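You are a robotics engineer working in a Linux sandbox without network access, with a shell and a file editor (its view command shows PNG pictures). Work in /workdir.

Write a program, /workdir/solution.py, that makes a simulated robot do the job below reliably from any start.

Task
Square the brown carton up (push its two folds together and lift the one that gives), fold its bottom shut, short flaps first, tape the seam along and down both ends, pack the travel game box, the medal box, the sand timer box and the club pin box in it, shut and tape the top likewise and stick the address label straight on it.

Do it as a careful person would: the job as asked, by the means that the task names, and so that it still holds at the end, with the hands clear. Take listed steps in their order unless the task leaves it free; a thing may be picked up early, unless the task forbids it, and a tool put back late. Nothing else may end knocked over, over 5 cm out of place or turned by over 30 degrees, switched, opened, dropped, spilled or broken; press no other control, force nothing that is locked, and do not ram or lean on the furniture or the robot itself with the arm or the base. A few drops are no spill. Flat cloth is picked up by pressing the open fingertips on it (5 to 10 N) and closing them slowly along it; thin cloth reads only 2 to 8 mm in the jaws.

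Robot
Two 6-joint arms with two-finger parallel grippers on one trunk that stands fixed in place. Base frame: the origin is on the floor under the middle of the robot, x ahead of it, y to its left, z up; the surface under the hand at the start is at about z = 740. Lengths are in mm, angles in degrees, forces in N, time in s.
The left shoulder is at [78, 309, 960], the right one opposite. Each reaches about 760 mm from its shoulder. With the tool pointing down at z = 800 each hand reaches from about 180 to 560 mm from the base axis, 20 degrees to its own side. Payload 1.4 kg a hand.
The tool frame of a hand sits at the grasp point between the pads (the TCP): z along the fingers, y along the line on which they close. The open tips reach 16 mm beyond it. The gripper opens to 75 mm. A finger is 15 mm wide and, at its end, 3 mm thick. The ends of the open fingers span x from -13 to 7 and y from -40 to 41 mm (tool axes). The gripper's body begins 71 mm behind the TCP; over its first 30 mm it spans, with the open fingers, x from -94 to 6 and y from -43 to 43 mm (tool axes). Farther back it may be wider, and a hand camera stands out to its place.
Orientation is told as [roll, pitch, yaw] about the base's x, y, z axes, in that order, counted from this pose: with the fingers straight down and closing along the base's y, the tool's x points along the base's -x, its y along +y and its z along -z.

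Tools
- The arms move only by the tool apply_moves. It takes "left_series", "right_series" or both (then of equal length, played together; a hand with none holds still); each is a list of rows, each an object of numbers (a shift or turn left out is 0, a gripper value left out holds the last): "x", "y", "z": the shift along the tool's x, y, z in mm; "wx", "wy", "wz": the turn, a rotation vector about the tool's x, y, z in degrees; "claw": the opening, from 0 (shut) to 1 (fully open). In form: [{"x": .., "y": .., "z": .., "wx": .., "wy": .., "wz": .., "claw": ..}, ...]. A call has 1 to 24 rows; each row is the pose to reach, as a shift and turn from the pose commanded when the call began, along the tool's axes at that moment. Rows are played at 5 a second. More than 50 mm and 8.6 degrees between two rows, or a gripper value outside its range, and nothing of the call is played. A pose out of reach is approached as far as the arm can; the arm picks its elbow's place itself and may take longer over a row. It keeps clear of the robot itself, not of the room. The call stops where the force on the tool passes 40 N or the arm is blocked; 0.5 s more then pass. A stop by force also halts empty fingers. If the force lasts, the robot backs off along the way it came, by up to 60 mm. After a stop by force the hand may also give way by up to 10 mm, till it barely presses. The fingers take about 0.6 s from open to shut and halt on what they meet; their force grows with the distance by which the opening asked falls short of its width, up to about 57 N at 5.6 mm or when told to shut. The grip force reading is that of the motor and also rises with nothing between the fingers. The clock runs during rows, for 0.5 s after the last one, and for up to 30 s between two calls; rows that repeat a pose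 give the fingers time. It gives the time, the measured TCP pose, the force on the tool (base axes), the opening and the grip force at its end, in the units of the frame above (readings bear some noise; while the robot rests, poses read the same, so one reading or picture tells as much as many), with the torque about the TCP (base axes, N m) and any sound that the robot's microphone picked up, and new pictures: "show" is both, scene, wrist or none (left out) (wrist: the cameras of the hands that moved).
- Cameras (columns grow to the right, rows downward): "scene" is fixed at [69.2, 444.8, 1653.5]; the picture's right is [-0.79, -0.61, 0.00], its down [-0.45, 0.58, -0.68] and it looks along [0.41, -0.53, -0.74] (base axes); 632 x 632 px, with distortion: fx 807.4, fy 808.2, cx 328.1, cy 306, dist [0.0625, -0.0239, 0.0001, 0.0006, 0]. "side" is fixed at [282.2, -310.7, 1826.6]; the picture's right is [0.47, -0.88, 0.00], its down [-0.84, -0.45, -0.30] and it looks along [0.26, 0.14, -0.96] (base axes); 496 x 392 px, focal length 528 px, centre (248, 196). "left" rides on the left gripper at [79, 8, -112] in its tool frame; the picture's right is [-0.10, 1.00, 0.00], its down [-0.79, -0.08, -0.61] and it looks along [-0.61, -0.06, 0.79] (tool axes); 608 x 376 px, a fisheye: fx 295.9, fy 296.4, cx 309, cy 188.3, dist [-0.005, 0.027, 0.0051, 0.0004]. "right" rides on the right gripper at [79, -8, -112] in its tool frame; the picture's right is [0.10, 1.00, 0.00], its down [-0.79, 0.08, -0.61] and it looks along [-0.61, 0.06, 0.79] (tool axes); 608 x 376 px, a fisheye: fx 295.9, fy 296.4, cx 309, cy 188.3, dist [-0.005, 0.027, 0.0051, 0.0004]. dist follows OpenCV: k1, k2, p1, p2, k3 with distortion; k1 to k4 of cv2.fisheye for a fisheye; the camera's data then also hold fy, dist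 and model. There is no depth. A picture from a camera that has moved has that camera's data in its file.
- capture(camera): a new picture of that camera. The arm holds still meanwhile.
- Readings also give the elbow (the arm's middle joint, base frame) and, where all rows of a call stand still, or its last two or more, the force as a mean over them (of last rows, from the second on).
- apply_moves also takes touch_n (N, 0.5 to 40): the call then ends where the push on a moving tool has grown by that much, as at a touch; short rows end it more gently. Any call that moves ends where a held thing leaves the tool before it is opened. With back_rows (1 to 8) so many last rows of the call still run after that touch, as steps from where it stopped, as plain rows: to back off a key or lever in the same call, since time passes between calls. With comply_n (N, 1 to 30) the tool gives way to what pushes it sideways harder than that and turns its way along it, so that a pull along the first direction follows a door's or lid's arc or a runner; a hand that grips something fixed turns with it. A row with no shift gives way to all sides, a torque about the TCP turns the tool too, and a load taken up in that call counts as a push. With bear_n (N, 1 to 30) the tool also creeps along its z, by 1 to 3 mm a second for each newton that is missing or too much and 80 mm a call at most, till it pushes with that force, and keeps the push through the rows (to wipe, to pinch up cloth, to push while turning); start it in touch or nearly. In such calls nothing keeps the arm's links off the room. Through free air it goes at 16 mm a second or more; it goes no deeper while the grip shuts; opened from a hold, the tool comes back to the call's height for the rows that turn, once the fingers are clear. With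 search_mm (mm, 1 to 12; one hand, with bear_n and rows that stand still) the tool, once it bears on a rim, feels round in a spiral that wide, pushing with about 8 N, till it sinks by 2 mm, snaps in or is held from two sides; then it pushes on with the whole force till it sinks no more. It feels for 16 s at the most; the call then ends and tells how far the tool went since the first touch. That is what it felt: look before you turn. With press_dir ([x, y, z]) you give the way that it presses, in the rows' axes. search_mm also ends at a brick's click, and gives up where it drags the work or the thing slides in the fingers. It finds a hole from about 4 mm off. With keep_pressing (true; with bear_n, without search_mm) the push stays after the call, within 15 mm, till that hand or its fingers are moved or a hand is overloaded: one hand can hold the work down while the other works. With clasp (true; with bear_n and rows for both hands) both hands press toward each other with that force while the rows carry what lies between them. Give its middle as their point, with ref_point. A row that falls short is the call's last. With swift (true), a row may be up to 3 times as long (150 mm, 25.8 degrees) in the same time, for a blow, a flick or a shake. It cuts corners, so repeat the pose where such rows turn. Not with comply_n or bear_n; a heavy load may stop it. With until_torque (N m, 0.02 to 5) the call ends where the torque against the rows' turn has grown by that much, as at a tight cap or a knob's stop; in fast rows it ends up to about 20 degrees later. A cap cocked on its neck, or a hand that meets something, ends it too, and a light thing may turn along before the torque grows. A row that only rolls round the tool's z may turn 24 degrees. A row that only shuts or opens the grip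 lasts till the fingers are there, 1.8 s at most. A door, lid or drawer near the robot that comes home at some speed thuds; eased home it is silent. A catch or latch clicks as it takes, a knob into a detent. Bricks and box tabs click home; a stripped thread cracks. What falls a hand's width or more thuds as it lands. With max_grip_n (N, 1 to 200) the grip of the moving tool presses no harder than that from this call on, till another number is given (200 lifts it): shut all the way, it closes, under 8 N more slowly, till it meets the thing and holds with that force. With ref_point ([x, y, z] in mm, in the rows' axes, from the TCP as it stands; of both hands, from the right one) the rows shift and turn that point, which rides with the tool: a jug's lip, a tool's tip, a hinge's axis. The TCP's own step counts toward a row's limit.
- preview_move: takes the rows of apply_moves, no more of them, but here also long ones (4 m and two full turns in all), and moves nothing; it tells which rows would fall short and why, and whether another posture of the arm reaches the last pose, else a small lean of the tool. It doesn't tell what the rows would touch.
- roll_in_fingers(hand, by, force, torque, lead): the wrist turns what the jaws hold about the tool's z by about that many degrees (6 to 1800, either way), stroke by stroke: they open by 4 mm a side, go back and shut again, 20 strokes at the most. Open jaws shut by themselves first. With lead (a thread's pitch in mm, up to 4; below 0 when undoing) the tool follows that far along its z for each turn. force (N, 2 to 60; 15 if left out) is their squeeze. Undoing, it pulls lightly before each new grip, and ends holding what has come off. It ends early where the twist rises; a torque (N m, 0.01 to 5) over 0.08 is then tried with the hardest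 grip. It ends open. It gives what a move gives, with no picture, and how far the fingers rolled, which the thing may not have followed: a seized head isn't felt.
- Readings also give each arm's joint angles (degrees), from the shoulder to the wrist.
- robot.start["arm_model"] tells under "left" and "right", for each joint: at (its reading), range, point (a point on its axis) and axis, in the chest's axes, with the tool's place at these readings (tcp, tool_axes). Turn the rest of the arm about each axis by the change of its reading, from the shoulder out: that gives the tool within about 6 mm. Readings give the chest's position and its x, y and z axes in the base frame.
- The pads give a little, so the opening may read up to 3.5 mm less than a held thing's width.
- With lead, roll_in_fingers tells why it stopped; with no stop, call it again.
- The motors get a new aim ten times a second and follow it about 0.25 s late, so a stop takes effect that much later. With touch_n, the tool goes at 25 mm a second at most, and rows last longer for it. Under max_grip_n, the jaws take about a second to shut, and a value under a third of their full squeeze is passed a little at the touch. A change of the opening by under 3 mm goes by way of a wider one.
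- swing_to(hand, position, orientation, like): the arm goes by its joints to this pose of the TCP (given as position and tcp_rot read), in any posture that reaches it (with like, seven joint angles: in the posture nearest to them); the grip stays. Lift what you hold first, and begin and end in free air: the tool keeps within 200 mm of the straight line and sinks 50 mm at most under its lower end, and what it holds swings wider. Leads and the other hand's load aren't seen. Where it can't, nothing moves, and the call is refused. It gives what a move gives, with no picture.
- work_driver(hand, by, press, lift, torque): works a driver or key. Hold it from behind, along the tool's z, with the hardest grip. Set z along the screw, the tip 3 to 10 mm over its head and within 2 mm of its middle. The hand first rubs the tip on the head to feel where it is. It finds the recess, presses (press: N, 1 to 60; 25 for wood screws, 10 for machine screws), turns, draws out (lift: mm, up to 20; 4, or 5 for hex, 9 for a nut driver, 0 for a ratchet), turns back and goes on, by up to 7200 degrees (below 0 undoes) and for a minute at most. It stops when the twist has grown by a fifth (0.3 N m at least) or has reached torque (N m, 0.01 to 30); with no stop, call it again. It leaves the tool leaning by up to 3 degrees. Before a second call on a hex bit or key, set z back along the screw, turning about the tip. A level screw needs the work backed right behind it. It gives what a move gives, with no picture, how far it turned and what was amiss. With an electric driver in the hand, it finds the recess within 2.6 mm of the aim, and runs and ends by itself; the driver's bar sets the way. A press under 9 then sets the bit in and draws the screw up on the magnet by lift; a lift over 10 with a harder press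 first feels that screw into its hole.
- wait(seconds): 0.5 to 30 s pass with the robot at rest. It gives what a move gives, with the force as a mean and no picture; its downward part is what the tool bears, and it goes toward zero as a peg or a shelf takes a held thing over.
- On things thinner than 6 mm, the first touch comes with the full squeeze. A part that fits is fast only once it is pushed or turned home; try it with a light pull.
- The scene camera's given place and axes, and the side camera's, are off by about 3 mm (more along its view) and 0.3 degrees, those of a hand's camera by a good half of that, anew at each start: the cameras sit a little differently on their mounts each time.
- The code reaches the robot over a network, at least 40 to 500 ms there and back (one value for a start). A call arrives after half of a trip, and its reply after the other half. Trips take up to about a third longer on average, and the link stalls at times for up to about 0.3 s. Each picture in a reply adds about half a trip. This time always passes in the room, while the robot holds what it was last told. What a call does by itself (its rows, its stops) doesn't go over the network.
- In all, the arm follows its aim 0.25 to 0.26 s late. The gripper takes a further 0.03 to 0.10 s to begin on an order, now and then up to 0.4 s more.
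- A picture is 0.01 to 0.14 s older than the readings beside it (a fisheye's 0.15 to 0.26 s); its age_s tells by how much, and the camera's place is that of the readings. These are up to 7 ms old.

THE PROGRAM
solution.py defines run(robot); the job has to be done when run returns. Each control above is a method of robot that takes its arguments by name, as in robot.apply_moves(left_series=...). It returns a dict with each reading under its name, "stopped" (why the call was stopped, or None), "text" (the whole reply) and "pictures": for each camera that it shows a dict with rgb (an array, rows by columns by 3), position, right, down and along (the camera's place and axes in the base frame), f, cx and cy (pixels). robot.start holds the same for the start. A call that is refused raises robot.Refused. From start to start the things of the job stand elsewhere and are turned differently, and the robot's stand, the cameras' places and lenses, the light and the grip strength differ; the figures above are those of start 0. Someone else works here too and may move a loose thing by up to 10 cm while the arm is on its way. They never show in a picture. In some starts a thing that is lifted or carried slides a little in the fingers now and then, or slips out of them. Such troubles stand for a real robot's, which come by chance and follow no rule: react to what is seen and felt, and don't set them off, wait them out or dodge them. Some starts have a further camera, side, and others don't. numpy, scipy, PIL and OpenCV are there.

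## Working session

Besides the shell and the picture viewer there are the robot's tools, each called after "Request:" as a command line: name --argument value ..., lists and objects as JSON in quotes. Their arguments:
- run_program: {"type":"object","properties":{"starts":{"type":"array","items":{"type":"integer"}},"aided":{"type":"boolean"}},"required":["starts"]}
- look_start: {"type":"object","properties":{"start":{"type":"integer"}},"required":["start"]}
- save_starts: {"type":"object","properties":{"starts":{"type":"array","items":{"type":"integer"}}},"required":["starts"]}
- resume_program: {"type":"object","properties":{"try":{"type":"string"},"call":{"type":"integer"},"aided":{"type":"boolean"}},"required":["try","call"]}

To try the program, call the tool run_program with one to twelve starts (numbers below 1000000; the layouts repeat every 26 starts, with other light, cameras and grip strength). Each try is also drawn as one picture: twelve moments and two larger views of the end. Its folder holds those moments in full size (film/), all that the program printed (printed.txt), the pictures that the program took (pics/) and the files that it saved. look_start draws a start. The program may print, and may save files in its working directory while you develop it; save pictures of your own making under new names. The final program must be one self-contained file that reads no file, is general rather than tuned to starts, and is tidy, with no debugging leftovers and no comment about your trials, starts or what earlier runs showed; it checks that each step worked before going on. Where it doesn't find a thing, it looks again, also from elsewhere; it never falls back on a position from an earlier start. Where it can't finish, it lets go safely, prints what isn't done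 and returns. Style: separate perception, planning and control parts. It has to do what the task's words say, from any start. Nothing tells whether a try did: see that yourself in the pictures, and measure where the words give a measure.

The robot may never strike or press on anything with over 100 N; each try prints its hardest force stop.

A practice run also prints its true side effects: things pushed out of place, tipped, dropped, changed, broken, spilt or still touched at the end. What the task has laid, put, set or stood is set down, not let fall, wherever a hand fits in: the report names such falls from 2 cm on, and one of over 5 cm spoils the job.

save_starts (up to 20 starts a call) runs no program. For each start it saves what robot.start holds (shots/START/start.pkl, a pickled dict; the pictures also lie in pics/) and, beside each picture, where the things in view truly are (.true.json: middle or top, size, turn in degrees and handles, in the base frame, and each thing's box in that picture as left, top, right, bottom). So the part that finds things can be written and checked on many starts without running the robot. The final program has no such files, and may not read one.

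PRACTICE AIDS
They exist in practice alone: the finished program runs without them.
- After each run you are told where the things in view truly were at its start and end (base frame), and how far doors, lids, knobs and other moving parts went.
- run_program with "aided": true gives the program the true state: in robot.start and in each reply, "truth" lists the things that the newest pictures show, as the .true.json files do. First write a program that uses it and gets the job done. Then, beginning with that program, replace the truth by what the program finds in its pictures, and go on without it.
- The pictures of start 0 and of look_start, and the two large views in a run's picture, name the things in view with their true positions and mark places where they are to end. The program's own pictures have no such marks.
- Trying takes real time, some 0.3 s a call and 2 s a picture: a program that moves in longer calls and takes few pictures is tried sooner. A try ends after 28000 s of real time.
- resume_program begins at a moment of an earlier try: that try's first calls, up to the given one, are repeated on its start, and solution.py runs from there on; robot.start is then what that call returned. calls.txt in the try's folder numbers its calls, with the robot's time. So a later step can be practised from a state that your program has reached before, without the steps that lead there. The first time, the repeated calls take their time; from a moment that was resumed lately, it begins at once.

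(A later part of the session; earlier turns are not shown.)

View /workdir/view/a.jpg

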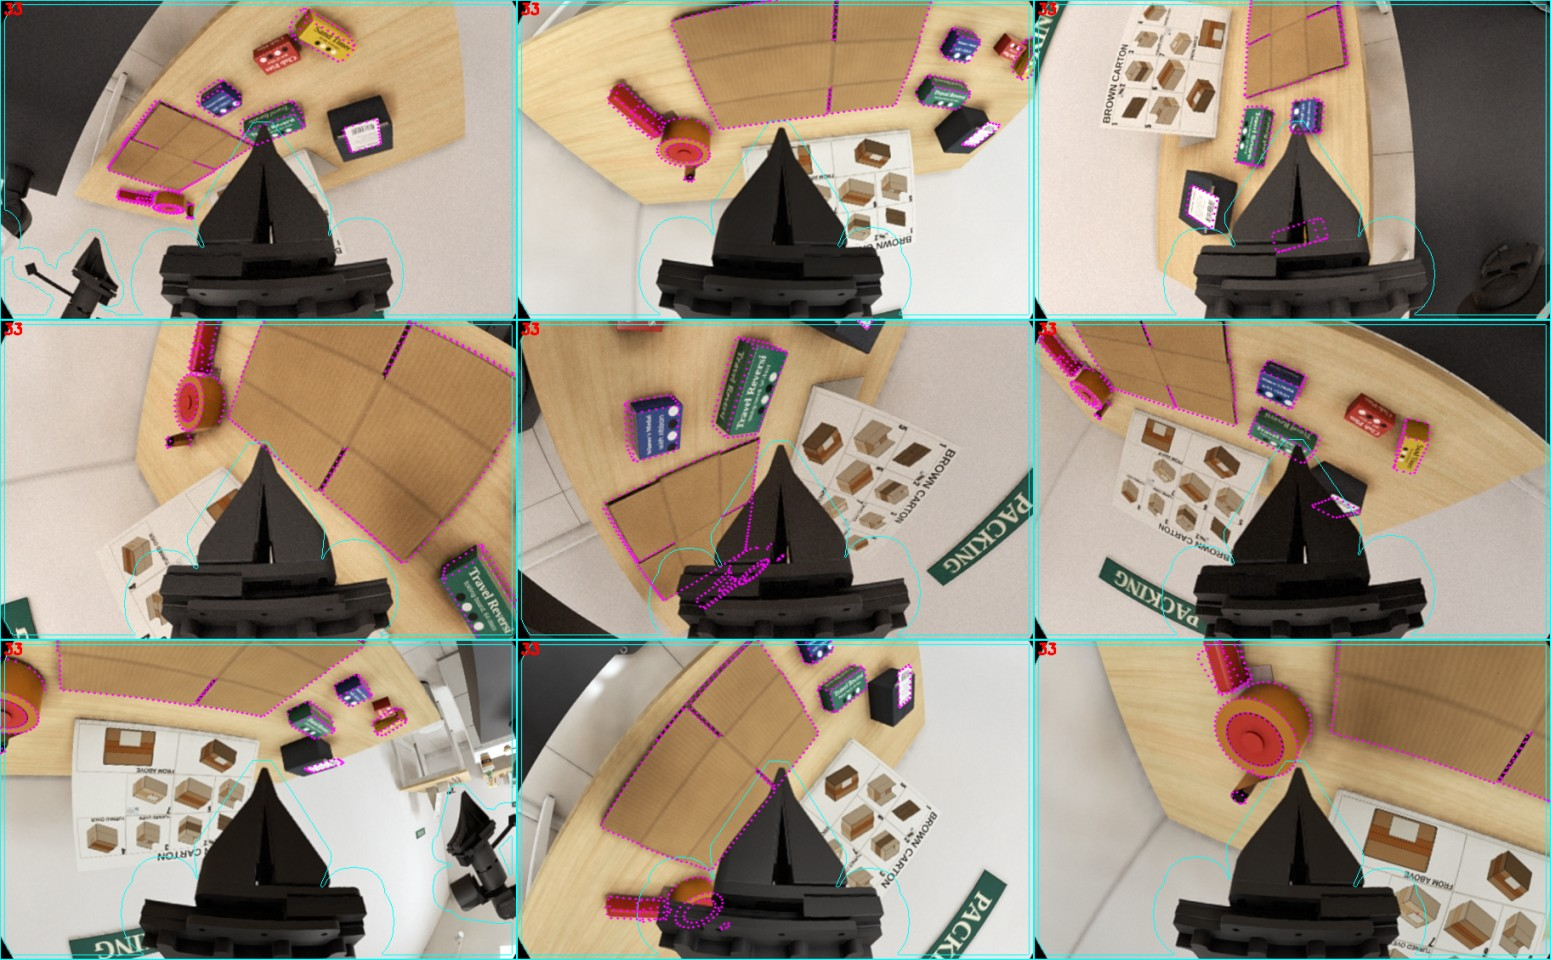

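```bash
cd /workdir && ls p exp src runs | head -120 && wc -l p/*.py && cat b.sh && cat p/a_geometry.py
```

```text
exp:
e1.py
e10.py
e11.py
e12.py
e13.py
e14.py
e15.py
e16.py
e17.py
e18.py
e19.py
e2.py
e20.py
e21.py
e22.py
e23.py
e24.py
e25.py
e26.py
e27.py
e28.py
e29.py
e3.py
e30.py
e4.py
e5.py
e6.py
e7.py
e8.py
e9.py

p:
a_geometry.py
b_things.py
c_perception.py
d_planning.py
m_control.py
x_job.py
z_dev.py

runs:
003_start2
004_start19
005_start19
006_start19
007_start19
008_start14
008_start19
009_start19
010_start19
011_start19
012_start19
013_start19
014_start19
015_start19
016_start19
017_start19
018_start19
019_start19
020_start19
021_start19
022_start19
023_start19
024_start19
025_start19
026_start19
027_start19
028_start19
029_start19
030_start19
031_start19
032_start19
033_start19
034_start19
035_start19
036_start19
037_start19
038_start19
039_start19
040_start19
041_start19
042_start19
043_start26
043_start27
043_start30
043_start33
043_start36
043_start47
044_start26
044_start27
044_start30
044_start33
044_start36
044_start47
044_start48
044_start51

src:
body.py
ctl0.py
edge0.py
geom.py
vk.py
x1.py
  293 p/a_geometry.py
  170 p/b_things.py
  461 p/c_perception.py
   62 p/d_planning.py
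  177 p/m_control.py
   32 p/x_job.py
   60 p/z_dev.py
 1255 total
#!/bin/bash
# b.sh [resume-run call] ; env STOP, V
cd /workdir
{ cat p/[a-y]_*.py | sed 's/^\( *\)#D /\1/'; echo "RESUME = $( [ -n "$1" ] && echo "('$1', $2)" || echo None )"; echo "STOP = ${STOP:-None}"; echo "VERBOSE = ${V:-1}"; cat p/z_dev.py; } > solution.py
python3 -c "import ast;ast.parse(open('/workdir/solution.py').read())" && echo built
"""Set up a flat carton, tape its bottom, pack four boxes, tape its top and label it.

Lengths are in mm, angles in degrees, forces in N. Poses are 4 x 4 matrices in the base frame.
The file has five parts: models, perception, planning, control and the job itself.
"""
import itertools
import math
from collections import namedtuple

import cv2
import numpy as np
from scipy.spatial.distance import cdist
from scipy.spatial.transform import Rotation


class Trouble(Exception):
    """A step could not be planned or did not work."""


# =============================================================================
# MODELS: geometry
# =============================================================================
X, Y, Z = np.eye(3)
FINGERS_DOWN = np.diag([-1.0, 1.0, -1.0])


def vec(*values):
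    return np.array(values, float)


def sin(degrees):
    return np.sin(np.radians(degrees))


def cos(degrees):
    return np.cos(np.radians(degrees))


def norm(v):
    return np.linalg.norm(v, axis=-1)


def unit(v):
    return np.asarray(v, float) / (norm(v)[..., None] + 1e-12)


def wrap(degrees, period=360.0):
    return (degrees + period / 2) % period - period / 2


def heading(v):
    return math.degrees(math.atan2(v[1], v[0]))


def level(degrees):
    """The level direction with this heading."""
    return np.stack([cos(degrees), sin(degrees), 0 * cos(degrees)], -1)


def mix(u, v, degrees):
    """The direction u, turned by this angle toward v."""
    return cos(degrees)[..., None] * u + sin(degrees)[..., None] * v


def rotation(vector):
    return cv2.Rodrigues(np.radians(np.asarray(vector, float)))[0]


def rotation_vector(R):
    return Rotation.from_matrix(R[..., :3, :3]).as_rotvec(degrees=True)


def angle_between(A, B):
    """The angle between two orientations (or stacks of them)."""
    trace = (A[..., :3, :3] * B[..., :3, :3]).sum((-1, -2))
    return np.degrees(np.arccos(np.clip((trace - 1) / 2, -1, 1)))


def axes(z, x=None, y=None):
    """The orientation with this z axis and with its x (or y) axis near the given one."""
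    z = unit(z)
    x = np.cross(y, z) if x is None else np.asarray(x, float)
    x = unit(x - (x * z).sum(-1, keepdims=True) * z)
    return np.stack(np.broadcast_arrays(x, np.cross(z, x), z), -1)


def pose(p=(0, 0, 0), R=np.eye(3)):
    T = np.zeros(np.broadcast_shapes(np.shape(p)[:-1], R.shape[:-2]) + (4, 4))
    T[..., :3, :3], T[..., :3, 3], T[..., 3, 3] = R, p, 1
    return T


def on_table(x, y, z, yaw):
    return pose([x, y, z], rotation(yaw * Z))


def inv(T):
    return pose(-T[:3, :3].T @ T[:3, 3], T[:3, :3].T)


def apply(T, points):
    """Points carried by a pose; a stack of poses gives a stack of point sets."""
    points = np.asarray(points, float)
    moved = np.atleast_2d(points) @ np.swapaxes(T[..., :3, :3], -1, -2) + T[..., None, :3, 3]
    return moved[..., 0, :] if points.ndim == 1 else moved


def shifted(T, shift):
    return pose(T[..., :3, 3] + shift, T[..., :3, :3])


def blend(A, B, share):
    R = A[:3, :3] @ rotation(share * rotation_vector(A[:3, :3].T @ B[:3, :3]))
    return pose((1 - share) * A[:3, 3] + share * B[:3, 3], R)


def distance(A, B):
    return norm(A[..., :3, 3] - B[..., :3, 3])


def grid(*ranges):
    """All combinations of the given values, one array for each range."""
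    return [a.ravel().astype(float) for a in np.meshgrid(*ranges, indexing="ij")]


Box = namedtuple("Box", "T half round", defaults=[False])       # a round box is a cylinder about its z


def rod(a, b, radius, step):
    """Balls (x, y, z, radius) along a line."""
    count = math.ceil(norm(np.subtract(b, a)) / step) + 1
    return np.column_stack([np.linspace(a, b, count), np.full(count, radius)])


def placed(T, balls):
    centres = apply(T, balls[:, :3])
    return np.concatenate([centres, np.broadcast_to(balls[:, 3:], centres.shape[:-1] + (1,))], -1)


def room_to_boxes(balls, boxes, far=80.0):
    """For each set of balls, its least distance to the boxes, up to far."""
    room = np.full(balls.shape[:-2], far)
    centres, radii = balls[..., :3].astype(np.float32), balls[..., 3].astype(np.float32)
    flat = centres.reshape(-1, 3)
    low, high = flat.min(0) - far - radii.max(), flat.max(0) + far + radii.max()
    for T, half, _ in boxes:
        extent = np.abs(T[:3, :3]) @ half
        if np.any(T[:3, 3] - extent > high) or np.any(T[:3, 3] + extent < low):
            continue
        R = T[:3, :3].astype(np.float32)
        a, b, c = np.abs(R.T @ flat.T - np.float32(T[:3, 3] @ R)[:, None]) - np.float32(half)[:, None]
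        outside = np.sqrt(np.maximum(a, 0) ** 2 + np.maximum(b, 0) ** 2 + np.maximum(c, 0) ** 2)
        signed = outside + np.minimum(np.maximum(np.maximum(a, b), c), 0)
        room = np.minimum(room, (signed.reshape(radii.shape) - radii).min(-1))
    return room


def room_to_balls(balls, others, far=80.0):
    """For each set of balls, its least distance to some other balls, up to far."""
    flat = balls.reshape(-1, 4)
    reach = far + flat[:, 3].max() + others[:, 3:]
    near = others[np.all((others[:, :3] > flat[:, :3].min(0) - reach) & (others[:, :3] < flat[:, :3].max(0) + reach), 1)]
    if not len(near):
        return np.full(balls.shape[:-2], far)
    gaps = (cdist(flat[:, :3], near[:, :3]) - near[:, 3]).min(1) - flat[:, 3]
    return np.minimum(far, gaps.reshape(balls.shape[:-1]).min(-1))


# =============================================================================
# MODELS: the robot
# =============================================================================
HANDS = ("left", "right")
OTHER = {"left": "right", "right": "left"}
SIDE = {"left": 1.0, "right": -1.0}
ARM_BASE = {hand: vec(60, 300 * side, 960) for hand, side in SIDE.items()}
SHOULDER_OUT, UPPER_ARM, WRIST_LINK, CROOK = 20.0, 264.0, 74.0, 60.0
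FOREARM, FOREARM_BEND = math.hypot(245, CROOK), math.degrees(math.atan2(CROOK, 245))
WRIST_IN_TOOL = vec(-44, 0, -166.3)
JOINT_LOW, JOINT_HIGH = vec(-148, -88, 18, -88, 2, -118), vec(173, 118, 175, 88, 178, 118)
FULL_OPENING = 75.0
TIP = vec(-1.5, 0, 17)                                          # the end of the shut fingers
TABLE = 740.0
TRUNK = Box(pose([0, 0, 858]), vec(140, 410, 46))
TABLE_TOP = Box(pose([0, 0, TABLE - 200]), vec(2000, 2000, 200))


def joint_angles(hand, T):
    """The joint angles for tool poses; NaN out of reach."""
    R, z = T[..., :3, :3], T[..., :3, 2]
    wrist = T[..., :3, 3] + R @ WRIST_IN_TOOL - ARM_BASE[hand]
    azimuth = np.degrees(np.arctan2(wrist[..., 1], wrist[..., 0]))
    out = level(azimuth)
    aside = np.degrees(np.arcsin(np.clip((z * level(azimuth + 90)).sum(-1), -1, 1)))
    pitch = np.degrees(np.arctan2(z[..., 2], (z * out).sum(-1)))
    ahead = norm(wrist[..., :2]) - SHOULDER_OUT - WRIST_LINK * cos(pitch)
    above = wrist[..., 2] - WRIST_LINK * sin(pitch)
    cosine = (ahead ** 2 + above ** 2 - UPPER_ARM ** 2 - FOREARM ** 2) / (2 * UPPER_ARM * FOREARM)
    bend = np.degrees(np.arccos(np.where(np.abs(cosine) <= 1, cosine, np.nan)))
    upper = np.degrees(np.arctan2(above, ahead) + np.arctan2(FOREARM * sin(bend), UPPER_ARM + FOREARM * cosine))
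    unrolled = mix(out, Z, pitch - 90)
    roll = np.degrees(np.arctan2((R[..., 0] * np.cross(z, unrolled)).sum(-1), (R[..., 0] * unrolled).sum(-1)))
    side = SIDE[hand]
    return np.stack([-side * azimuth, 90 - upper, bend + FOREARM_BEND, wrap(upper - bend - FOREARM_BEND - pitch),
                     90 + side * aside, -side * roll], -1)


def joint_margin(q):
    """Degrees left to the nearest joint limit; negative out of reach."""
    return np.nan_to_num(np.minimum(q - JOINT_LOW, JOINT_HIGH - q).min(-1), nan=-90.0)


class Posture:
    """An arm at some joint angles (or at a stack of them)."""

    def __init__(self, hand, q):
        self.side = SIDE[hand]
        out, self.normal = level(-self.side * q[..., 0]), level(90 - self.side * q[..., 0])
        upper = 90 - q[..., 1]
        fore = upper - q[..., 2]
        pitch = fore - q[..., 3]
        self.base = ARM_BASE[hand] + 0 * out
        self.shoulder = self.base + SHOULDER_OUT * out
        self.elbow = self.shoulder + UPPER_ARM * mix(out, Z, upper)
        self.crook = self.elbow + CROOK * mix(out, Z, fore + 90)
        self.hinge = self.elbow + FOREARM * mix(out, Z, fore + FOREARM_BEND)
        self.link, self.over = mix(out, Z, pitch), mix(out, Z, pitch + 90)
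        self.wrist = self.hinge + WRIST_LINK * self.link
        z = mix(self.link, self.normal, self.side * (q[..., 4] - 90))
        R = axes(z, x=mix(-self.over, np.cross(self.over, z), -self.side * q[..., 5]))
        self.tool = pose(self.wrist - R @ WRIST_IN_TOOL, R)

    def joint_lines(self):
        """A point on each joint's axis, and that axis."""
        points = [self.base, self.shoulder, self.elbow, self.hinge, self.wrist, self.wrist]
        lines = [-self.side * Z + 0 * self.base, self.normal, self.normal, self.normal, self.side * self.over,
                 -self.side * self.tool[..., :3, 2]]
        return np.stack(points, -2), np.stack(lines, -2)

    def levers(self, point):
        """How far a point of the tool moves for each radian of each joint."""
        points, lines = self.joint_lines()
        return np.cross(lines, apply(self.tool, point)[..., None, :] - points)

    def balls(self):
        rods = [(0.75 * self.shoulder + 0.25 * self.elbow, self.elbow, 42, 5), (self.crook, self.hinge, 38, 8),
                (self.wrist + 40 * self.over, self.wrist + 75 * self.over, 34, 2),
                (self.hinge, self.hinge + 50 * self.over + 40 * self.link, 36, 3)]
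        return np.stack([np.concatenate([a + (b - a) * share, np.full_like(a[..., :1], radius)], -1)
                         for a, b, radius, count in rods for share in np.linspace(0, 1, count)], -2)


# A finger that closes toward -y, in slices: z, least x, greatest x, thickness.
FINGER_SLICES = [(17, -7, 4, 3), (8, -14, 4.5, 5.5), (0, -20, 5, 8), (-12, -31, 5.5, 11.5), (-25, -42, 6, 15),
                 (-35, -56, 7, 18), (-45, -70, 7.5, 21), (-54, -94, 8, 24)]
FINGER = np.vstack([rod((x0, y, z), (x1, y, z), 0, 21) for z, x0, x1, thick in FINGER_SLICES for y in (0, thick)])
RAIL = rod((-86, 0, -68), (0, 0, -68), 8, 22)
PALM = np.vstack([rod((x, -33, -76), (x, 33, -76), 12, 22) for x in (-83, -56, -30, -3)]
                 + [rod((-44, 0, -112), (-44, 0, -185), 30, 25), rod((-10, 0, -120), (65, 0, -120), 7, 15)])
MIRROR = vec(1, -1, 1, 1)


def finger_points(opening):
    finger = FINGER + [0, opening / 2, 0, 0]
    return finger, finger * MIRROR


def palm_balls(hand, opening):
    rail = RAIL + [0, max(35.0, opening / 2 + 16), 0, 0]
    return np.vstack([rail, rail * MIRROR, PALM, [[85, 8 * SIDE[hand], -117, 17]]])


def hand_balls(hand, opening):
    """The hand's shape in its tool frame."""
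    return np.vstack([*finger_points(opening), palm_balls(hand, opening)])


def whole_arm(hand, q, shape):
    """The balls of an arm with this shape at its end."""
    posture = Posture(hand, q)
    return np.concatenate([placed(posture.tool, shape), posture.balls()], -2)


def room_of(hand, q, shape, boxes, other_arm=()):
    """For each row of joint angles, the least distance of the arm from boxes, from itself and from the other arm."""
    balls = whole_arm(hand, q, shape)
    end, upper_arm = balls[:, :len(shape)][:, shape[:, 3] > 0], balls[:, len(shape):len(shape) + 5]
    gaps = norm(end[:, :, None, :3] - upper_arm[:, None, :, :3]) - end[:, :, None, 3] - upper_arm[:, None, :, 3]
    room = np.minimum(gaps.min((1, 2)) - 6, room_to_balls(end, rod(ARM_BASE[hand] - 60 * Z, ARM_BASE[hand] + 20 * Z, 66, 20)))
    if len(other_arm):
        room = np.minimum(room, room_to_balls(balls, other_arm) - 8)
    return np.minimum(room, room_to_boxes(balls, boxes))
```

```bash
cd /workdir && cat p/b_things.py p/d_planning.py
```

```text
# =============================================================================
# MODELS: the things of the job
# =============================================================================
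RIGID = ("x", "y", "z", "rx", "ry", "rz")


class Thing:
    """A pose, and the angles of whatever bends."""

    def __init__(self, T, angles=None):
        self.T, self.angles = T, angles or {}

    def changed(self, **fields):
        twin = object.__new__(type(self))
        twin.__dict__.update(self.__dict__, **fields)
        return twin

    def bent(self, angles):
        return self.changed(angles={**self.angles, **angles})

    def nudged(self, steps):
        """The thing after small steps along or about its own axes (RIGID) and of its angles."""
        motion = [steps.get(key, 0.0) for key in RIGID]
        thing = self.bent({key: self.angles[key] + step for key, step in steps.items() if key not in RIGID})
        thing.T = self.T @ pose(motion[:3], rotation(motion[3:]))
        return thing

    @property
    def centre(self):
        return self.T[:3, 3]

    @property
    def yaw(self):
        return heading(self.T[:3, 0])

    def parts(self):
        """Its boxes in its own frame."""
        raise NotImplementedError

    def boxes(self):
        return [box._replace(T=self.T @ box.T) for box in self.parts()]

    def obstacles(self):
        return self.boxes()


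# The carton's inner length and width, its board, and the length of its flaps.
LENGTH, WIDTH, BOARD, FLAP = 220.0, 150.0, 3.5, 74.5
WALLS = ("near", "right", "far", "left")
SHORT, LONG = ("left", "right"), ("far", "near")
HALF_WALL = {"near": 50.5, "far": 50.5, "left": 47.0, "right": 47.0}
UPPER, LOWER = 1, -1
HALF_LENGTH = LENGTH / 2 + BOARD


class Carton(Thing):
    """Its frame is level when it rests, in the middle of the tube, with x along the long walls to the right.

    Standing, the tube's axis is z and the flaps (wall, UPPER) are on top. Lying, the "near" wall is on the
    table and the UPPER flaps point along y. "skew" is the angle between a long and a short wall.
    """

    def __init__(self, x, y, yaw):
        super().__init__(on_table(x, y, 0, yaw), {"skew": 2.0, **{(w, e): 0.0 for w in WALLS for e in (UPPER, LOWER)}})
        self.lying = True
        self.T = self.resting().T

    def panels(self):
        """Walls and flaps by name, as boxes in the carton's frame; a panel's z points inward."""
        across = WIDTH / 2 * level(self.angles["skew"])
        corners = [LENGTH / 2 * a * X + b * across for a, b in ((-1, -1), (1, -1), (1, 1), (-1, 1))]
        tube = pose(R=np.column_stack([X, Z, Y]) if self.lying else np.eye(3))
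        panels = {}
        for wall, a, b in zip(WALLS, corners, corners[1:] + corners[:1]):
            along, half, height = tube[:3, :3] @ unit(b - a), norm(b - a) / 2, HALF_WALL[wall]
            inward = tube[:3, :3] @ vec(a[1] - b[1], b[0] - a[0], 0) / (2 * half)
            middle, up = tube[:3, :3] @ (a + b) / 2, tube[:3, 2]
            panels[wall] = Box(pose(middle - inward * BOARD / 2, np.column_stack([along, up, inward])),
                               vec(half, height, BOARD / 2))
            for end in (UPPER, LOWER):
                c, s = cos(self.angles[wall, end]), sin(self.angles[wall, end])
                out, face = c * end * up + s * inward, c * inward - s * end * up
                panels[wall, end] = Box(pose(middle + end * height * up + out * FLAP / 2 - face * BOARD / 2,
                                             np.column_stack([along, out, face])), vec(half - 2.5, FLAP / 2, BOARD / 2))
        return panels

    def parts(self):
        return list(self.panels().values())

    def resting(self):
        """The carton level on the table, with its middle where it is."""
        depth = max(np.abs(box.T[2, :3]) @ box.half - box.T[2, 3] for box in self.parts())
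        return self.changed(T=on_table(*self.centre[:2], TABLE + depth, self.yaw))

    def at(self, x, y, yaw):
        return self.changed(T=on_table(x, y, self.centre[2], yaw))

    def skewed(self, skew):
        """The lying carton at another skew, with its lowest wall where it is."""
        slide = WIDTH / 2 * (cos(skew) - cos(self.angles["skew"]))
        return self.nudged({"x": slide}).bent({"skew": skew}).resting()

    def rolled(self):
        """The carton after a quarter turn about its length, with its near side going up."""
        if self.lying:
            flaps = {(wall, -end): self.angles[wall, end] for wall in WALLS for end in (UPPER, LOWER)}
            return self.changed(lying=False).bent(flaps).resting()
        opposite = {"near": "far", "far": "near", "left": "left", "right": "right"}
        flaps = {(opposite[wall], end): self.angles[wall, end] for wall in WALLS for end in (UPPER, LOWER)}
        return self.changed(lying=True).bent({**flaps, "skew": 180 - self.angles["skew"]}).resting()

    def folded(self, walls, angle, end=UPPER):
        return self.bent({(wall, end): angle for wall in walls})

    def flap_point(self, wall, angle, radius):
        """A point on the outside of an upper flap at this angle, the way out along the flap, and the way into it."""
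        T = self.T @ self.folded([wall], angle).panels()[wall, UPPER].T
        return apply(T, [0, radius - FLAP / 2, -BOARD / 2]), T[:3, 1], T[:3, 2]

    @property
    def lid(self):
        """The height of the standing carton when it is shut."""
        return self.centre[2] + HALF_WALL["near"] + BOARD


class Item(Thing):
    """One of the boxes to pack; x runs along its longer level side."""

    SIZES = {"travel game box": (115, 52, 34), "medal box": (56, 50, 26), "sand timer box": (85, 34, 34),
             "club pin box": (60, 40, 24)}

    def __init__(self, name, T, size=None):
        super().__init__(T)
        self.name, self.size = name, vec(*(size or self.SIZES[name]))

    def parts(self):
        return [Box(pose(), self.size / 2)]


class Gun(Thing):
    """The tape gun. It lies on its side with x toward the roller and the tape's way out on its -y side."""

    ROLLER, ROLLER_RADIUS = vec(141, -50, 0), 12.5
    HEIGHT, WEIGHT, MASS_CENTRE = 29.0, 4.2, vec(20, 0, 0)
    ROLL, HANDLE = vec(37, 7, 0), vec(-86, -17, 0)
    BALLS = np.vstack([rod((-140, -17, 0), (-20, -17, 0), 20, 20), rod((60, -30, 0), (115, -35, 0), 28, 20),
                       [[*(vec(37, 7, 0) + 30 * level(a)), 29] for a in range(0, 360, 45)],
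                       rod((141, -50, -18), (141, -50, 18), 12.5, 18)])

    def parts(self):
        return [Box(pose(self.HANDLE), vec(64, 11, 16)), Box(pose(self.ROLL), vec(55, 55, 24), True),
                Box(pose(self.ROLL + 24 * Z), vec(37, 37, 1), True), Box(pose(self.ROLLER), vec(12.5, 12.5, 26), True)]

    def obstacles(self):
        return self.boxes() + [Box(self.T @ pose([95, -30, 0]), vec(50, 28, 29))]


class Label(Thing):
    """The address label; x runs along its length, away from its free end."""

    HALF, HEIGHT, OVERHANG = vec(48, 32, 0.2), 75.0, 24.0

    def parts(self):
        return [Box(pose(), self.HALF)]

    def feeder(self):
        """The feeder that the label lies on."""
        return Box(self.T @ pose([35, 0, -self.HEIGHT / 2 - 0.5]), vec(59, 60, self.HEIGHT / 2))


# =============================================================================
# PLANNING: ways through free air
# =============================================================================
class Aim(namedtuple("Aim", "T force point", defaults=[np.zeros(3), TIP])):
    """A true pose of the tool, and the force that it is to put on the world at a point of its own."""

    def toward(self, other, share):
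        return Aim(blend(self.T, other.T, share), self.force + share * (other.force - self.force),
                   self.point + share * (other.point - self.point))

    def pressing(self, force):
        return self._replace(force=np.asarray(force, float))

    def off(self, shift):
        """This aim shifted, with no force."""
        return Aim(shifted(self.T, shift), point=self.point)


JOINT_WEIGHT = vec(7, 7, 5, 4, 3, 1.7)                          # about the mm that a degree of each joint moves


def route(hand, start, goal, shape, boxes, other_arm, wanted=22.0):
    """Joint angles from start to goal whose straight connections keep clear of the boxes and the other arm."""
    def room(q):
        return room_of(hand, q, shape, boxes, other_arm)

    def length(step):
        return norm(step * JOINT_WEIGHT)

    ends = np.array([start, goal])
    room_at_ends = room(ends)

    def free(a, b):
        q = np.linspace(a, b, int(length(b - a) / 20) + 2)
        needed = np.minimum(wanted, (room_at_ends - 1 + 0.1 * length(q[:, None] - ends)).min(1))
        return all(np.all(room(q[k::4]) >= needed[k::4]) for k in range(min(4, len(q))))

    def straightened(path):
        path = [q for a, b in zip(path, path[1:]) for q in np.linspace(a, b, 3, endpoint=False)] + [goal]
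        short, k = [start], 0
        while k < len(path) - 1:
            k = next((j for j in range(len(path) - 1, k + 1, -1) if free(path[k], path[j])), k + 1)
            short.append(path[k])
        return short

    if free(start, goal):
        return [start, goal]
    random = np.random.default_rng(0)
    trees = [[start]], [[goal]]
    for i in range(3000):
        mine, theirs = trees[i % 2], trees[1 - i % 2]
        q = mine[random.integers(len(mine))][-1] + random.normal(size=6) * random.choice([12, 30, 60, 110]) / JOINT_WEIGHT
        if joint_margin(q) < 3:
            continue
        stem, other = (min(tree, key=lambda branch: length(branch[-1] - q)) for tree in (mine, theirs))
        if free(stem[-1], q):
            mine.append(stem + [q])
            if free(q, other[-1]):
                return straightened(straightened((stem + [q] + other[::-1])[::1 if i % 2 == 0 else -1]))
    raise Trouble(f"the {hand} arm finds no free way")
```

```bash
cd /workdir && cat p/m_control.py p/x_job.py p/z_dev.py
```

```text
# =============================================================================
# CONTROL
# =============================================================================
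STIFFNESS = np.radians(vec(80, 80, 80, 10, 10, 10) * 1000)      # N mm for each degree that a joint gives
FRICTION_LAG = vec(0.11, 0.36, 0.26, 0.28, 0.2, 0.18)           # degrees by which a joint stays behind
NOTHING = np.zeros((0, 4))

Load = namedtuple("Load", "balls weight centre", defaults=[NOTHING, 0.0, np.zeros(3)])     # in the tool frame


class Stopped(Trouble):
    """The robot ended a move early."""


class Arms:
    """Moves the soft arms. Aims are true poses; commands allow for joint errors, friction, load and wanted force."""

    def __init__(self, robot, calibration):
        self.robot, self.calibration = robot, calibration
        self.reading = robot.start
        self.sounds = ""
        self.load = {hand: Load() for hand in HANDS}
        self.command, self.aim, self.lead, self.bias = {}, {}, {}, {}
        for hand in HANDS:
            self.restart(hand)

    def restart(self, hand):
        """Take the measured pose as the commanded one, as the robot does after a stop."""
        roll_pitch_yaw = Rotation.from_euler("xyz", self.reading[hand + "_tcp_rot"], degrees=True)
        self.command[hand] = pose(self.reading[hand + "_position"], roll_pitch_yaw.as_matrix() @ FINGERS_DOWN)
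        self.aim[hand] = Aim(self.tool(hand))
        self.lead[hand], self.bias[hand] = np.zeros(6), np.zeros(3)

    def readings(self, hand):
        return np.delete(self.reading[hand + "_joint angles"], 2)

    def joints(self, hand):
        return self.readings(hand) + self.calibration.joints(hand)

    def tool(self, hand):
        return Posture(hand, self.joints(hand)).tool

    def opening(self, hand):
        return max(0.0, self.reading[hand + "_width"])

    def shape(self, hand, opening=None):
        return np.vstack([hand_balls(hand, self.opening(hand) if opening is None else opening), self.load[hand].balls])

    def balls(self, hand):
        return whole_arm(hand, self.joints(hand), self.shape(hand))

    def point(self, hand):
        """Where the working point of a hand is."""
        return apply(self.tool(hand), self.aim[hand].point)

    def miss(self, hand):
        """From the working point to where it should be."""
        return apply(self.aim[hand].T, self.aim[hand].point) - self.point(hand)

    def push(self, hand):
        """The force that a hand puts on the world at its working point, from how far its joints have given."""
        posture, load = Posture(hand, self.joints(hand)), self.load[hand]
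        torque = (joint_angles(hand, self.command[hand]) - self.lead[hand] - self.readings(hand)) * STIFFNESS
        torque = np.nan_to_num(torque) - posture.levers(load.centre)[:, 2] * load.weight
        trust = 1 / (FRICTION_LAG * STIFFNESS)
        return np.linalg.lstsq(posture.levers(self.aim[hand].point) * trust[:, None], torque * trust, rcond=None)[0]

    def commands(self, hand, aims):
        """The poses to command for a series of aims."""
        load = self.load[hand]
        q = joint_angles(hand, np.array([shifted(aim.T, self.bias[hand]) for aim in aims]))
        if np.any(joint_margin(q) < -4):
            raise Trouble(f"a pose is out of the {hand} arm's reach")
        before = joint_angles(hand, self.aim[hand].T)
        result = []
        for aim, angles in zip(aims, q):
            posture = Posture(hand, angles)
            torque = posture.levers(aim.point) @ aim.force + posture.levers(load.centre)[:, 2] * load.weight
            moved = np.nan_to_num(joint_angles(hand, aim.T) - before)
            self.lead[hand] = np.clip(self.lead[hand] + 0.7 * moved, -FRICTION_LAG, FRICTION_LAG)
            before = before + moved
            result.append(angles - self.calibration.joints(hand) + torque / STIFFNESS + self.lead[hand])
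        return list(Posture(hand, np.clip(result, JOINT_LOW + 1, JOINT_HIGH - 1)).tool)

    def play(self, paths, openings=None, **options):
        """Play one series of aims for each hand, together, one aim a row."""
        count = max(len(path) for path in paths.values())
        wanted = {hand: [self.command[hand]] + self.commands(hand, path + path[-1:] * (count - len(path)))
                  for hand, path in paths.items()}
        rows = {hand: [] for hand in paths}
        for i in range(count):
            parts = max(math.ceil(max(distance(*w[i:i + 2]) / 49, angle_between(*w[i:i + 2]) / 8.4, 1)) for w in wanted.values())
            for hand, w in wanted.items():
                rows[hand] += [blend(w[i], w[i + 1], (k + 1) / parts) for k in range(parts)]
        for first in range(0, len(next(iter(rows.values()))), 24):
            self.send({hand: series[first:first + 24] for hand, series in rows.items()}, openings or {}, options)
        self.aim.update({hand: path[-1] for hand, path in paths.items()})

    def send(self, poses, openings, options):
        arguments = {}
        for hand, series in poses.items():
            steps = inv(self.command[hand]) @ np.array(series)
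            claw = {"claw": float(np.clip(openings[hand] / FULL_OPENING, 0, 1))} if hand in openings else {}
            arguments[hand + "_series"] = [dict(zip(("x", "y", "z", "wx", "wy", "wz"), row), **claw)
                                           for row in np.hstack([steps[:, :3, 3], rotation_vector(steps)]).tolist()]
        try:
            self.take(self.robot.apply_moves(**arguments, **options))
        except self.robot.Refused as refusal:
            raise Trouble(f"a move was refused: {refusal}") from refusal
        self.command.update({hand: series[-1] for hand, series in poses.items()})
        if self.reading["stopped"] or "out of reach" in self.reading["text"]:
            for hand in HANDS if self.reading["stopped"] else poses:
                self.restart(hand)
            raise Stopped(self.reading["stopped"] or "a row was out of reach")

    def take(self, reply):
        self.reading = reply
        self.sounds += " ".join(line for line in reply["text"].splitlines() if "heard" in line)

    def move(self, goals, step=40.0, spin=7.5, rest=0, openings=None, **options):
        """Move hands in straight lines through their aims, by at most step mm and spin degrees a row."""
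        goals = {hand: aims if isinstance(aims, list) else [aims] for hand, aims in goals.items()}
        paths = {hand: [self.aim[hand]] for hand in goals}
        for k in range(max(len(aims) for aims in goals.values())):
            legs = {hand: (paths[hand][-1], aims[min(k, len(aims) - 1)]) for hand, aims in goals.items()}
            count = max(math.ceil(max(distance(a.T, b.T) / step, angle_between(a.T, b.T) / spin,
                                      norm(a.force - b.force) * 3 / step, 1)) for a, b in legs.values())
            for hand, (a, b) in legs.items():
                paths[hand] += [a.toward(b, (i + 1) / count) for i in range(count)]
        self.play({hand: path[1:] + path[-1:] * rest for hand, path in paths.items()}, openings, **options)

    def servo(self, goals, step=8.0, gain=0.7, firm=True, **options):
        """Move, then add part of each hand's miss to its later commands; unless firm, not along its force."""
        self.move(goals, step, **options)
        misses = {hand: self.miss(hand) for hand in goals}
        for hand, miss in misses.items():
            along = 0 * X if firm else unit(self.aim[hand].force)
            self.bias[hand] = np.clip(self.bias[hand] + gain * (miss - along * (miss @ along)), -25, 25)
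        return misses

    def settle(self, goals, step=20.0, within=1.5, **options):
        """Move in free air until the hands are truly at their aims."""
        for _ in range(4):
            if max(norm(miss) for miss in self.servo(goals, step, **options).values()) < within:
                return
            goals = {hand: self.aim[hand] for hand in goals}

    def travel(self, hand, aim, boxes, opening=None):
        """Take a hand to an aim by any free way. The fingers go to the opening at the start."""
        goal = joint_angles(hand, aim.T)
        if joint_margin(goal) < 0:
            raise Trouble(f"a place is out of the {hand} arm's reach")
        shape = self.shape(hand) if opening is None else np.vstack([self.shape(hand), hand_balls(hand, opening)])
        corners = route(hand, self.joints(hand), goal, shape, boxes, self.balls(OTHER[hand]))
        path = []
        for a, b in zip(corners, corners[1:]):
            T = Posture(hand, np.linspace(a, b, 21)).tool
            count = math.ceil(20 * max((distance(T[:-1], T[1:]) / 44).max(), (angle_between(T[:-1], T[1:]) / 7.6).max(), 0.05))
            path += [Aim(T, point=aim.point) for T in Posture(hand, np.linspace(a, b, count + 1)[1:]).tool]
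        self.bias[hand] = np.zeros(3)
        self.play({hand: path + path[-1:]}, None if opening is None else {hand: opening})

    def grip(self, hand, opening, force=200):
        self.play({hand: [self.aim[hand]] * 3}, {hand: opening}, max_grip_n=force)

    def wait(self, seconds):
        for part in np.diff(np.append(np.arange(0, seconds, 30), seconds)):
            self.take(self.robot.wait(seconds=float(part)))

    def look(self, *cameras):
        """New views from those of the cameras that are there."""
        joints = {hand: self.readings(hand) for hand in HANDS}
        shapes = {hand: (self.opening(hand), self.load[hand].balls) for hand in HANDS}
        return [View(camera, self.robot.capture(camera=camera)["pictures"][camera], joints, shapes, self.calibration)
                for camera in cameras if camera in self.robot.start["pictures"]]


# =============================================================================
# THE JOB
# =============================================================================
# Joint angles from which the hands' cameras see the table from many sides. The first of each is its rest.
SURVEY = {
    "left": np.array([[8, -31, 126, 65, 80, -25], [-24, -39, 147, 69, 35, 62], [34, 51, 57, 43, 50, 74],
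                      [42, -2, 134, 10, 113, -39], [45, -36, 145, 41, 103, 64]], float),
    "right": np.array([[7, -28, 125, 59, 88, 19], [-4, -22, 131, 42, 55, -25], [-1, -26, 130, 54, 57, 47],
                       [-1, 33, 79, 55, 108, -1], [80, -16, 141, 54, 142, -83]], float)}
UNSEEN = [TRUNK, Box(pose([0, 0, TABLE]), vec(2000, 2000, 100)), Box(pose([1150, 0, TABLE]), vec(500, 2000, 300))]


class Job:
    def __init__(self, robot):
        self.calibration = Calibration()
        self.arms = Arms(robot, self.calibration)

    def survey(self):
        def visit(hand, q):
            self.arms.travel(hand, Aim(Posture(hand, q).tool), UNSEEN, opening=0)

        for hand in HANDS:
            visit(hand, SURVEY[hand][0])
        views = self.arms.look("scene", "side", *HANDS)
        for hand in HANDS:
            for q in SURVEY[hand][1:]:
                visit(hand, q)
                views += self.arms.look(hand)
            visit(hand, SURVEY[hand][0])

    def steps(self):
        return [("survey", self.survey)]


# ---- DEV ----
import builtins, pickle, glob, os, time, traceback
np.set_printoptions(precision=1, suppress=True, linewidth=200)
_LOG = open("log.txt", "a")
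def log(*a): builtins.print(f"[{Spy.n}]", *a, file=_LOG, flush=True)
class Spy:
    n = 0; truth = {}; fresh = []; now = 0
    def __init__(self, robot): self.robot, self.start, self.Refused = robot, robot.start, robot.Refused
    def __getattr__(self, name):
        def call(**k):
            r = getattr(self.robot, name)(**k); Spy.n += 1; Spy.now = r.get("time", Spy.now)
            for t in r.get("truth") or []: Spy.truth[t["name"]] = t; Spy.fresh.append(t["name"])
            extra = [l for l in r["text"].split("\n") if l and not l.startswith(("stops so", "time", "left_", "right_", "chest", "left joints", "right joints", "taken"))]
            if extra and name != "capture": log("TEXT", extra)
            return r
        return call
_look = Arms.look
def _spy_look(self, *cameras):
    Spy.truth = {}
    n = Spy.n; views = _look(self, *cameras)
    with open("views.pkl", "ab") as f:
        for i, v in enumerate(views):
            pickle.dump(dict(n=n + i + 1, first=n + 1, camera=v.camera, joints=v.joints, shapes=v.shapes, errors=dict(self.calibration.errors), truth=dict(Spy.truth)), f)
    return views
Arms.look = _spy_look
_travel = Arms.travel
def _spy_travel(self, hand, *a, **k):
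    _travel(self, hand, *a, **k)
    if VERBOSE > 1 or norm(self.miss(hand)) > 7: log("travel", hand, "miss", self.miss(hand), f"{angle_between(self.aim[hand].T, self.tool(hand)):.1f}")
Arms.travel = _spy_travel
def _pack(o):
    if isinstance(o, (Thing, Calibration)): return ("@obj", type(o).__name__, _pack(o.__dict__))
    if isinstance(o, tuple) and hasattr(o, "_fields"): return ("@nt", type(o).__name__, _pack(list(o)))
    if isinstance(o, dict): return {k: _pack(v) for k, v in o.items() if k != "pictures"}
    if isinstance(o, (list, tuple)): return type(o)(_pack(v) for v in o)
    return o
def _unpack(o):
    if isinstance(o, tuple) and o and isinstance(o[0], str) and o[0] == "@obj":
        t = object.__new__(globals()[o[1]]); t.__dict__.update(_unpack(o[2])); return t
    if isinstance(o, tuple) and o and isinstance(o[0], str) and o[0] == "@nt": return globals()[o[1]](*_unpack(o[2]))
    if isinstance(o, dict): return {k: _unpack(v) for k, v in o.items()}
    if isinstance(o, (list, tuple)): return type(o)(_unpack(v) for v in o)
    return o
def run(robot):
    spy = Spy(robot); job = Job(spy); first = 0; saved = {}
    if RESUME:
        saved = pickle.load(open(glob.glob(f"/workdir/runs/{RESUME[0]}*")[0] + "/steps.pkl", "rb"))
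        saved = {k: v for k, v in saved.items() if k <= RESUME[1]}
        first, state, arms = _unpack(saved[RESUME[1]]); Spy.n = RESUME[1]
        job.__dict__.update(state); job.arms.__dict__.update(arms); job.arms.calibration = job.calibration
    for i, (name, step) in list(enumerate(job.steps()))[first:STOP]:
        t0 = time.process_time(); log("==", i, name, f"t={Spy.now:.0f}")
        try: job.attempt(step) if hasattr(job, "attempt") else step()
        except Exception:
            log("FAILED", traceback.format_exc()[-900:]); builtins.print("FAILED", name); return
        saved[Spy.n] = _pack((i + 1, {k: v for k, v in job.__dict__.items() if k != "arms"}, {k: v for k, v in job.arms.__dict__.items() if k not in ("robot", "calibration")}))
        pickle.dump(saved, open("steps.pkl", "wb")); log(f"   done, cpu {time.process_time() - t0:.0f}")
    builtins.print("all done", Spy.n, Spy.now)
```

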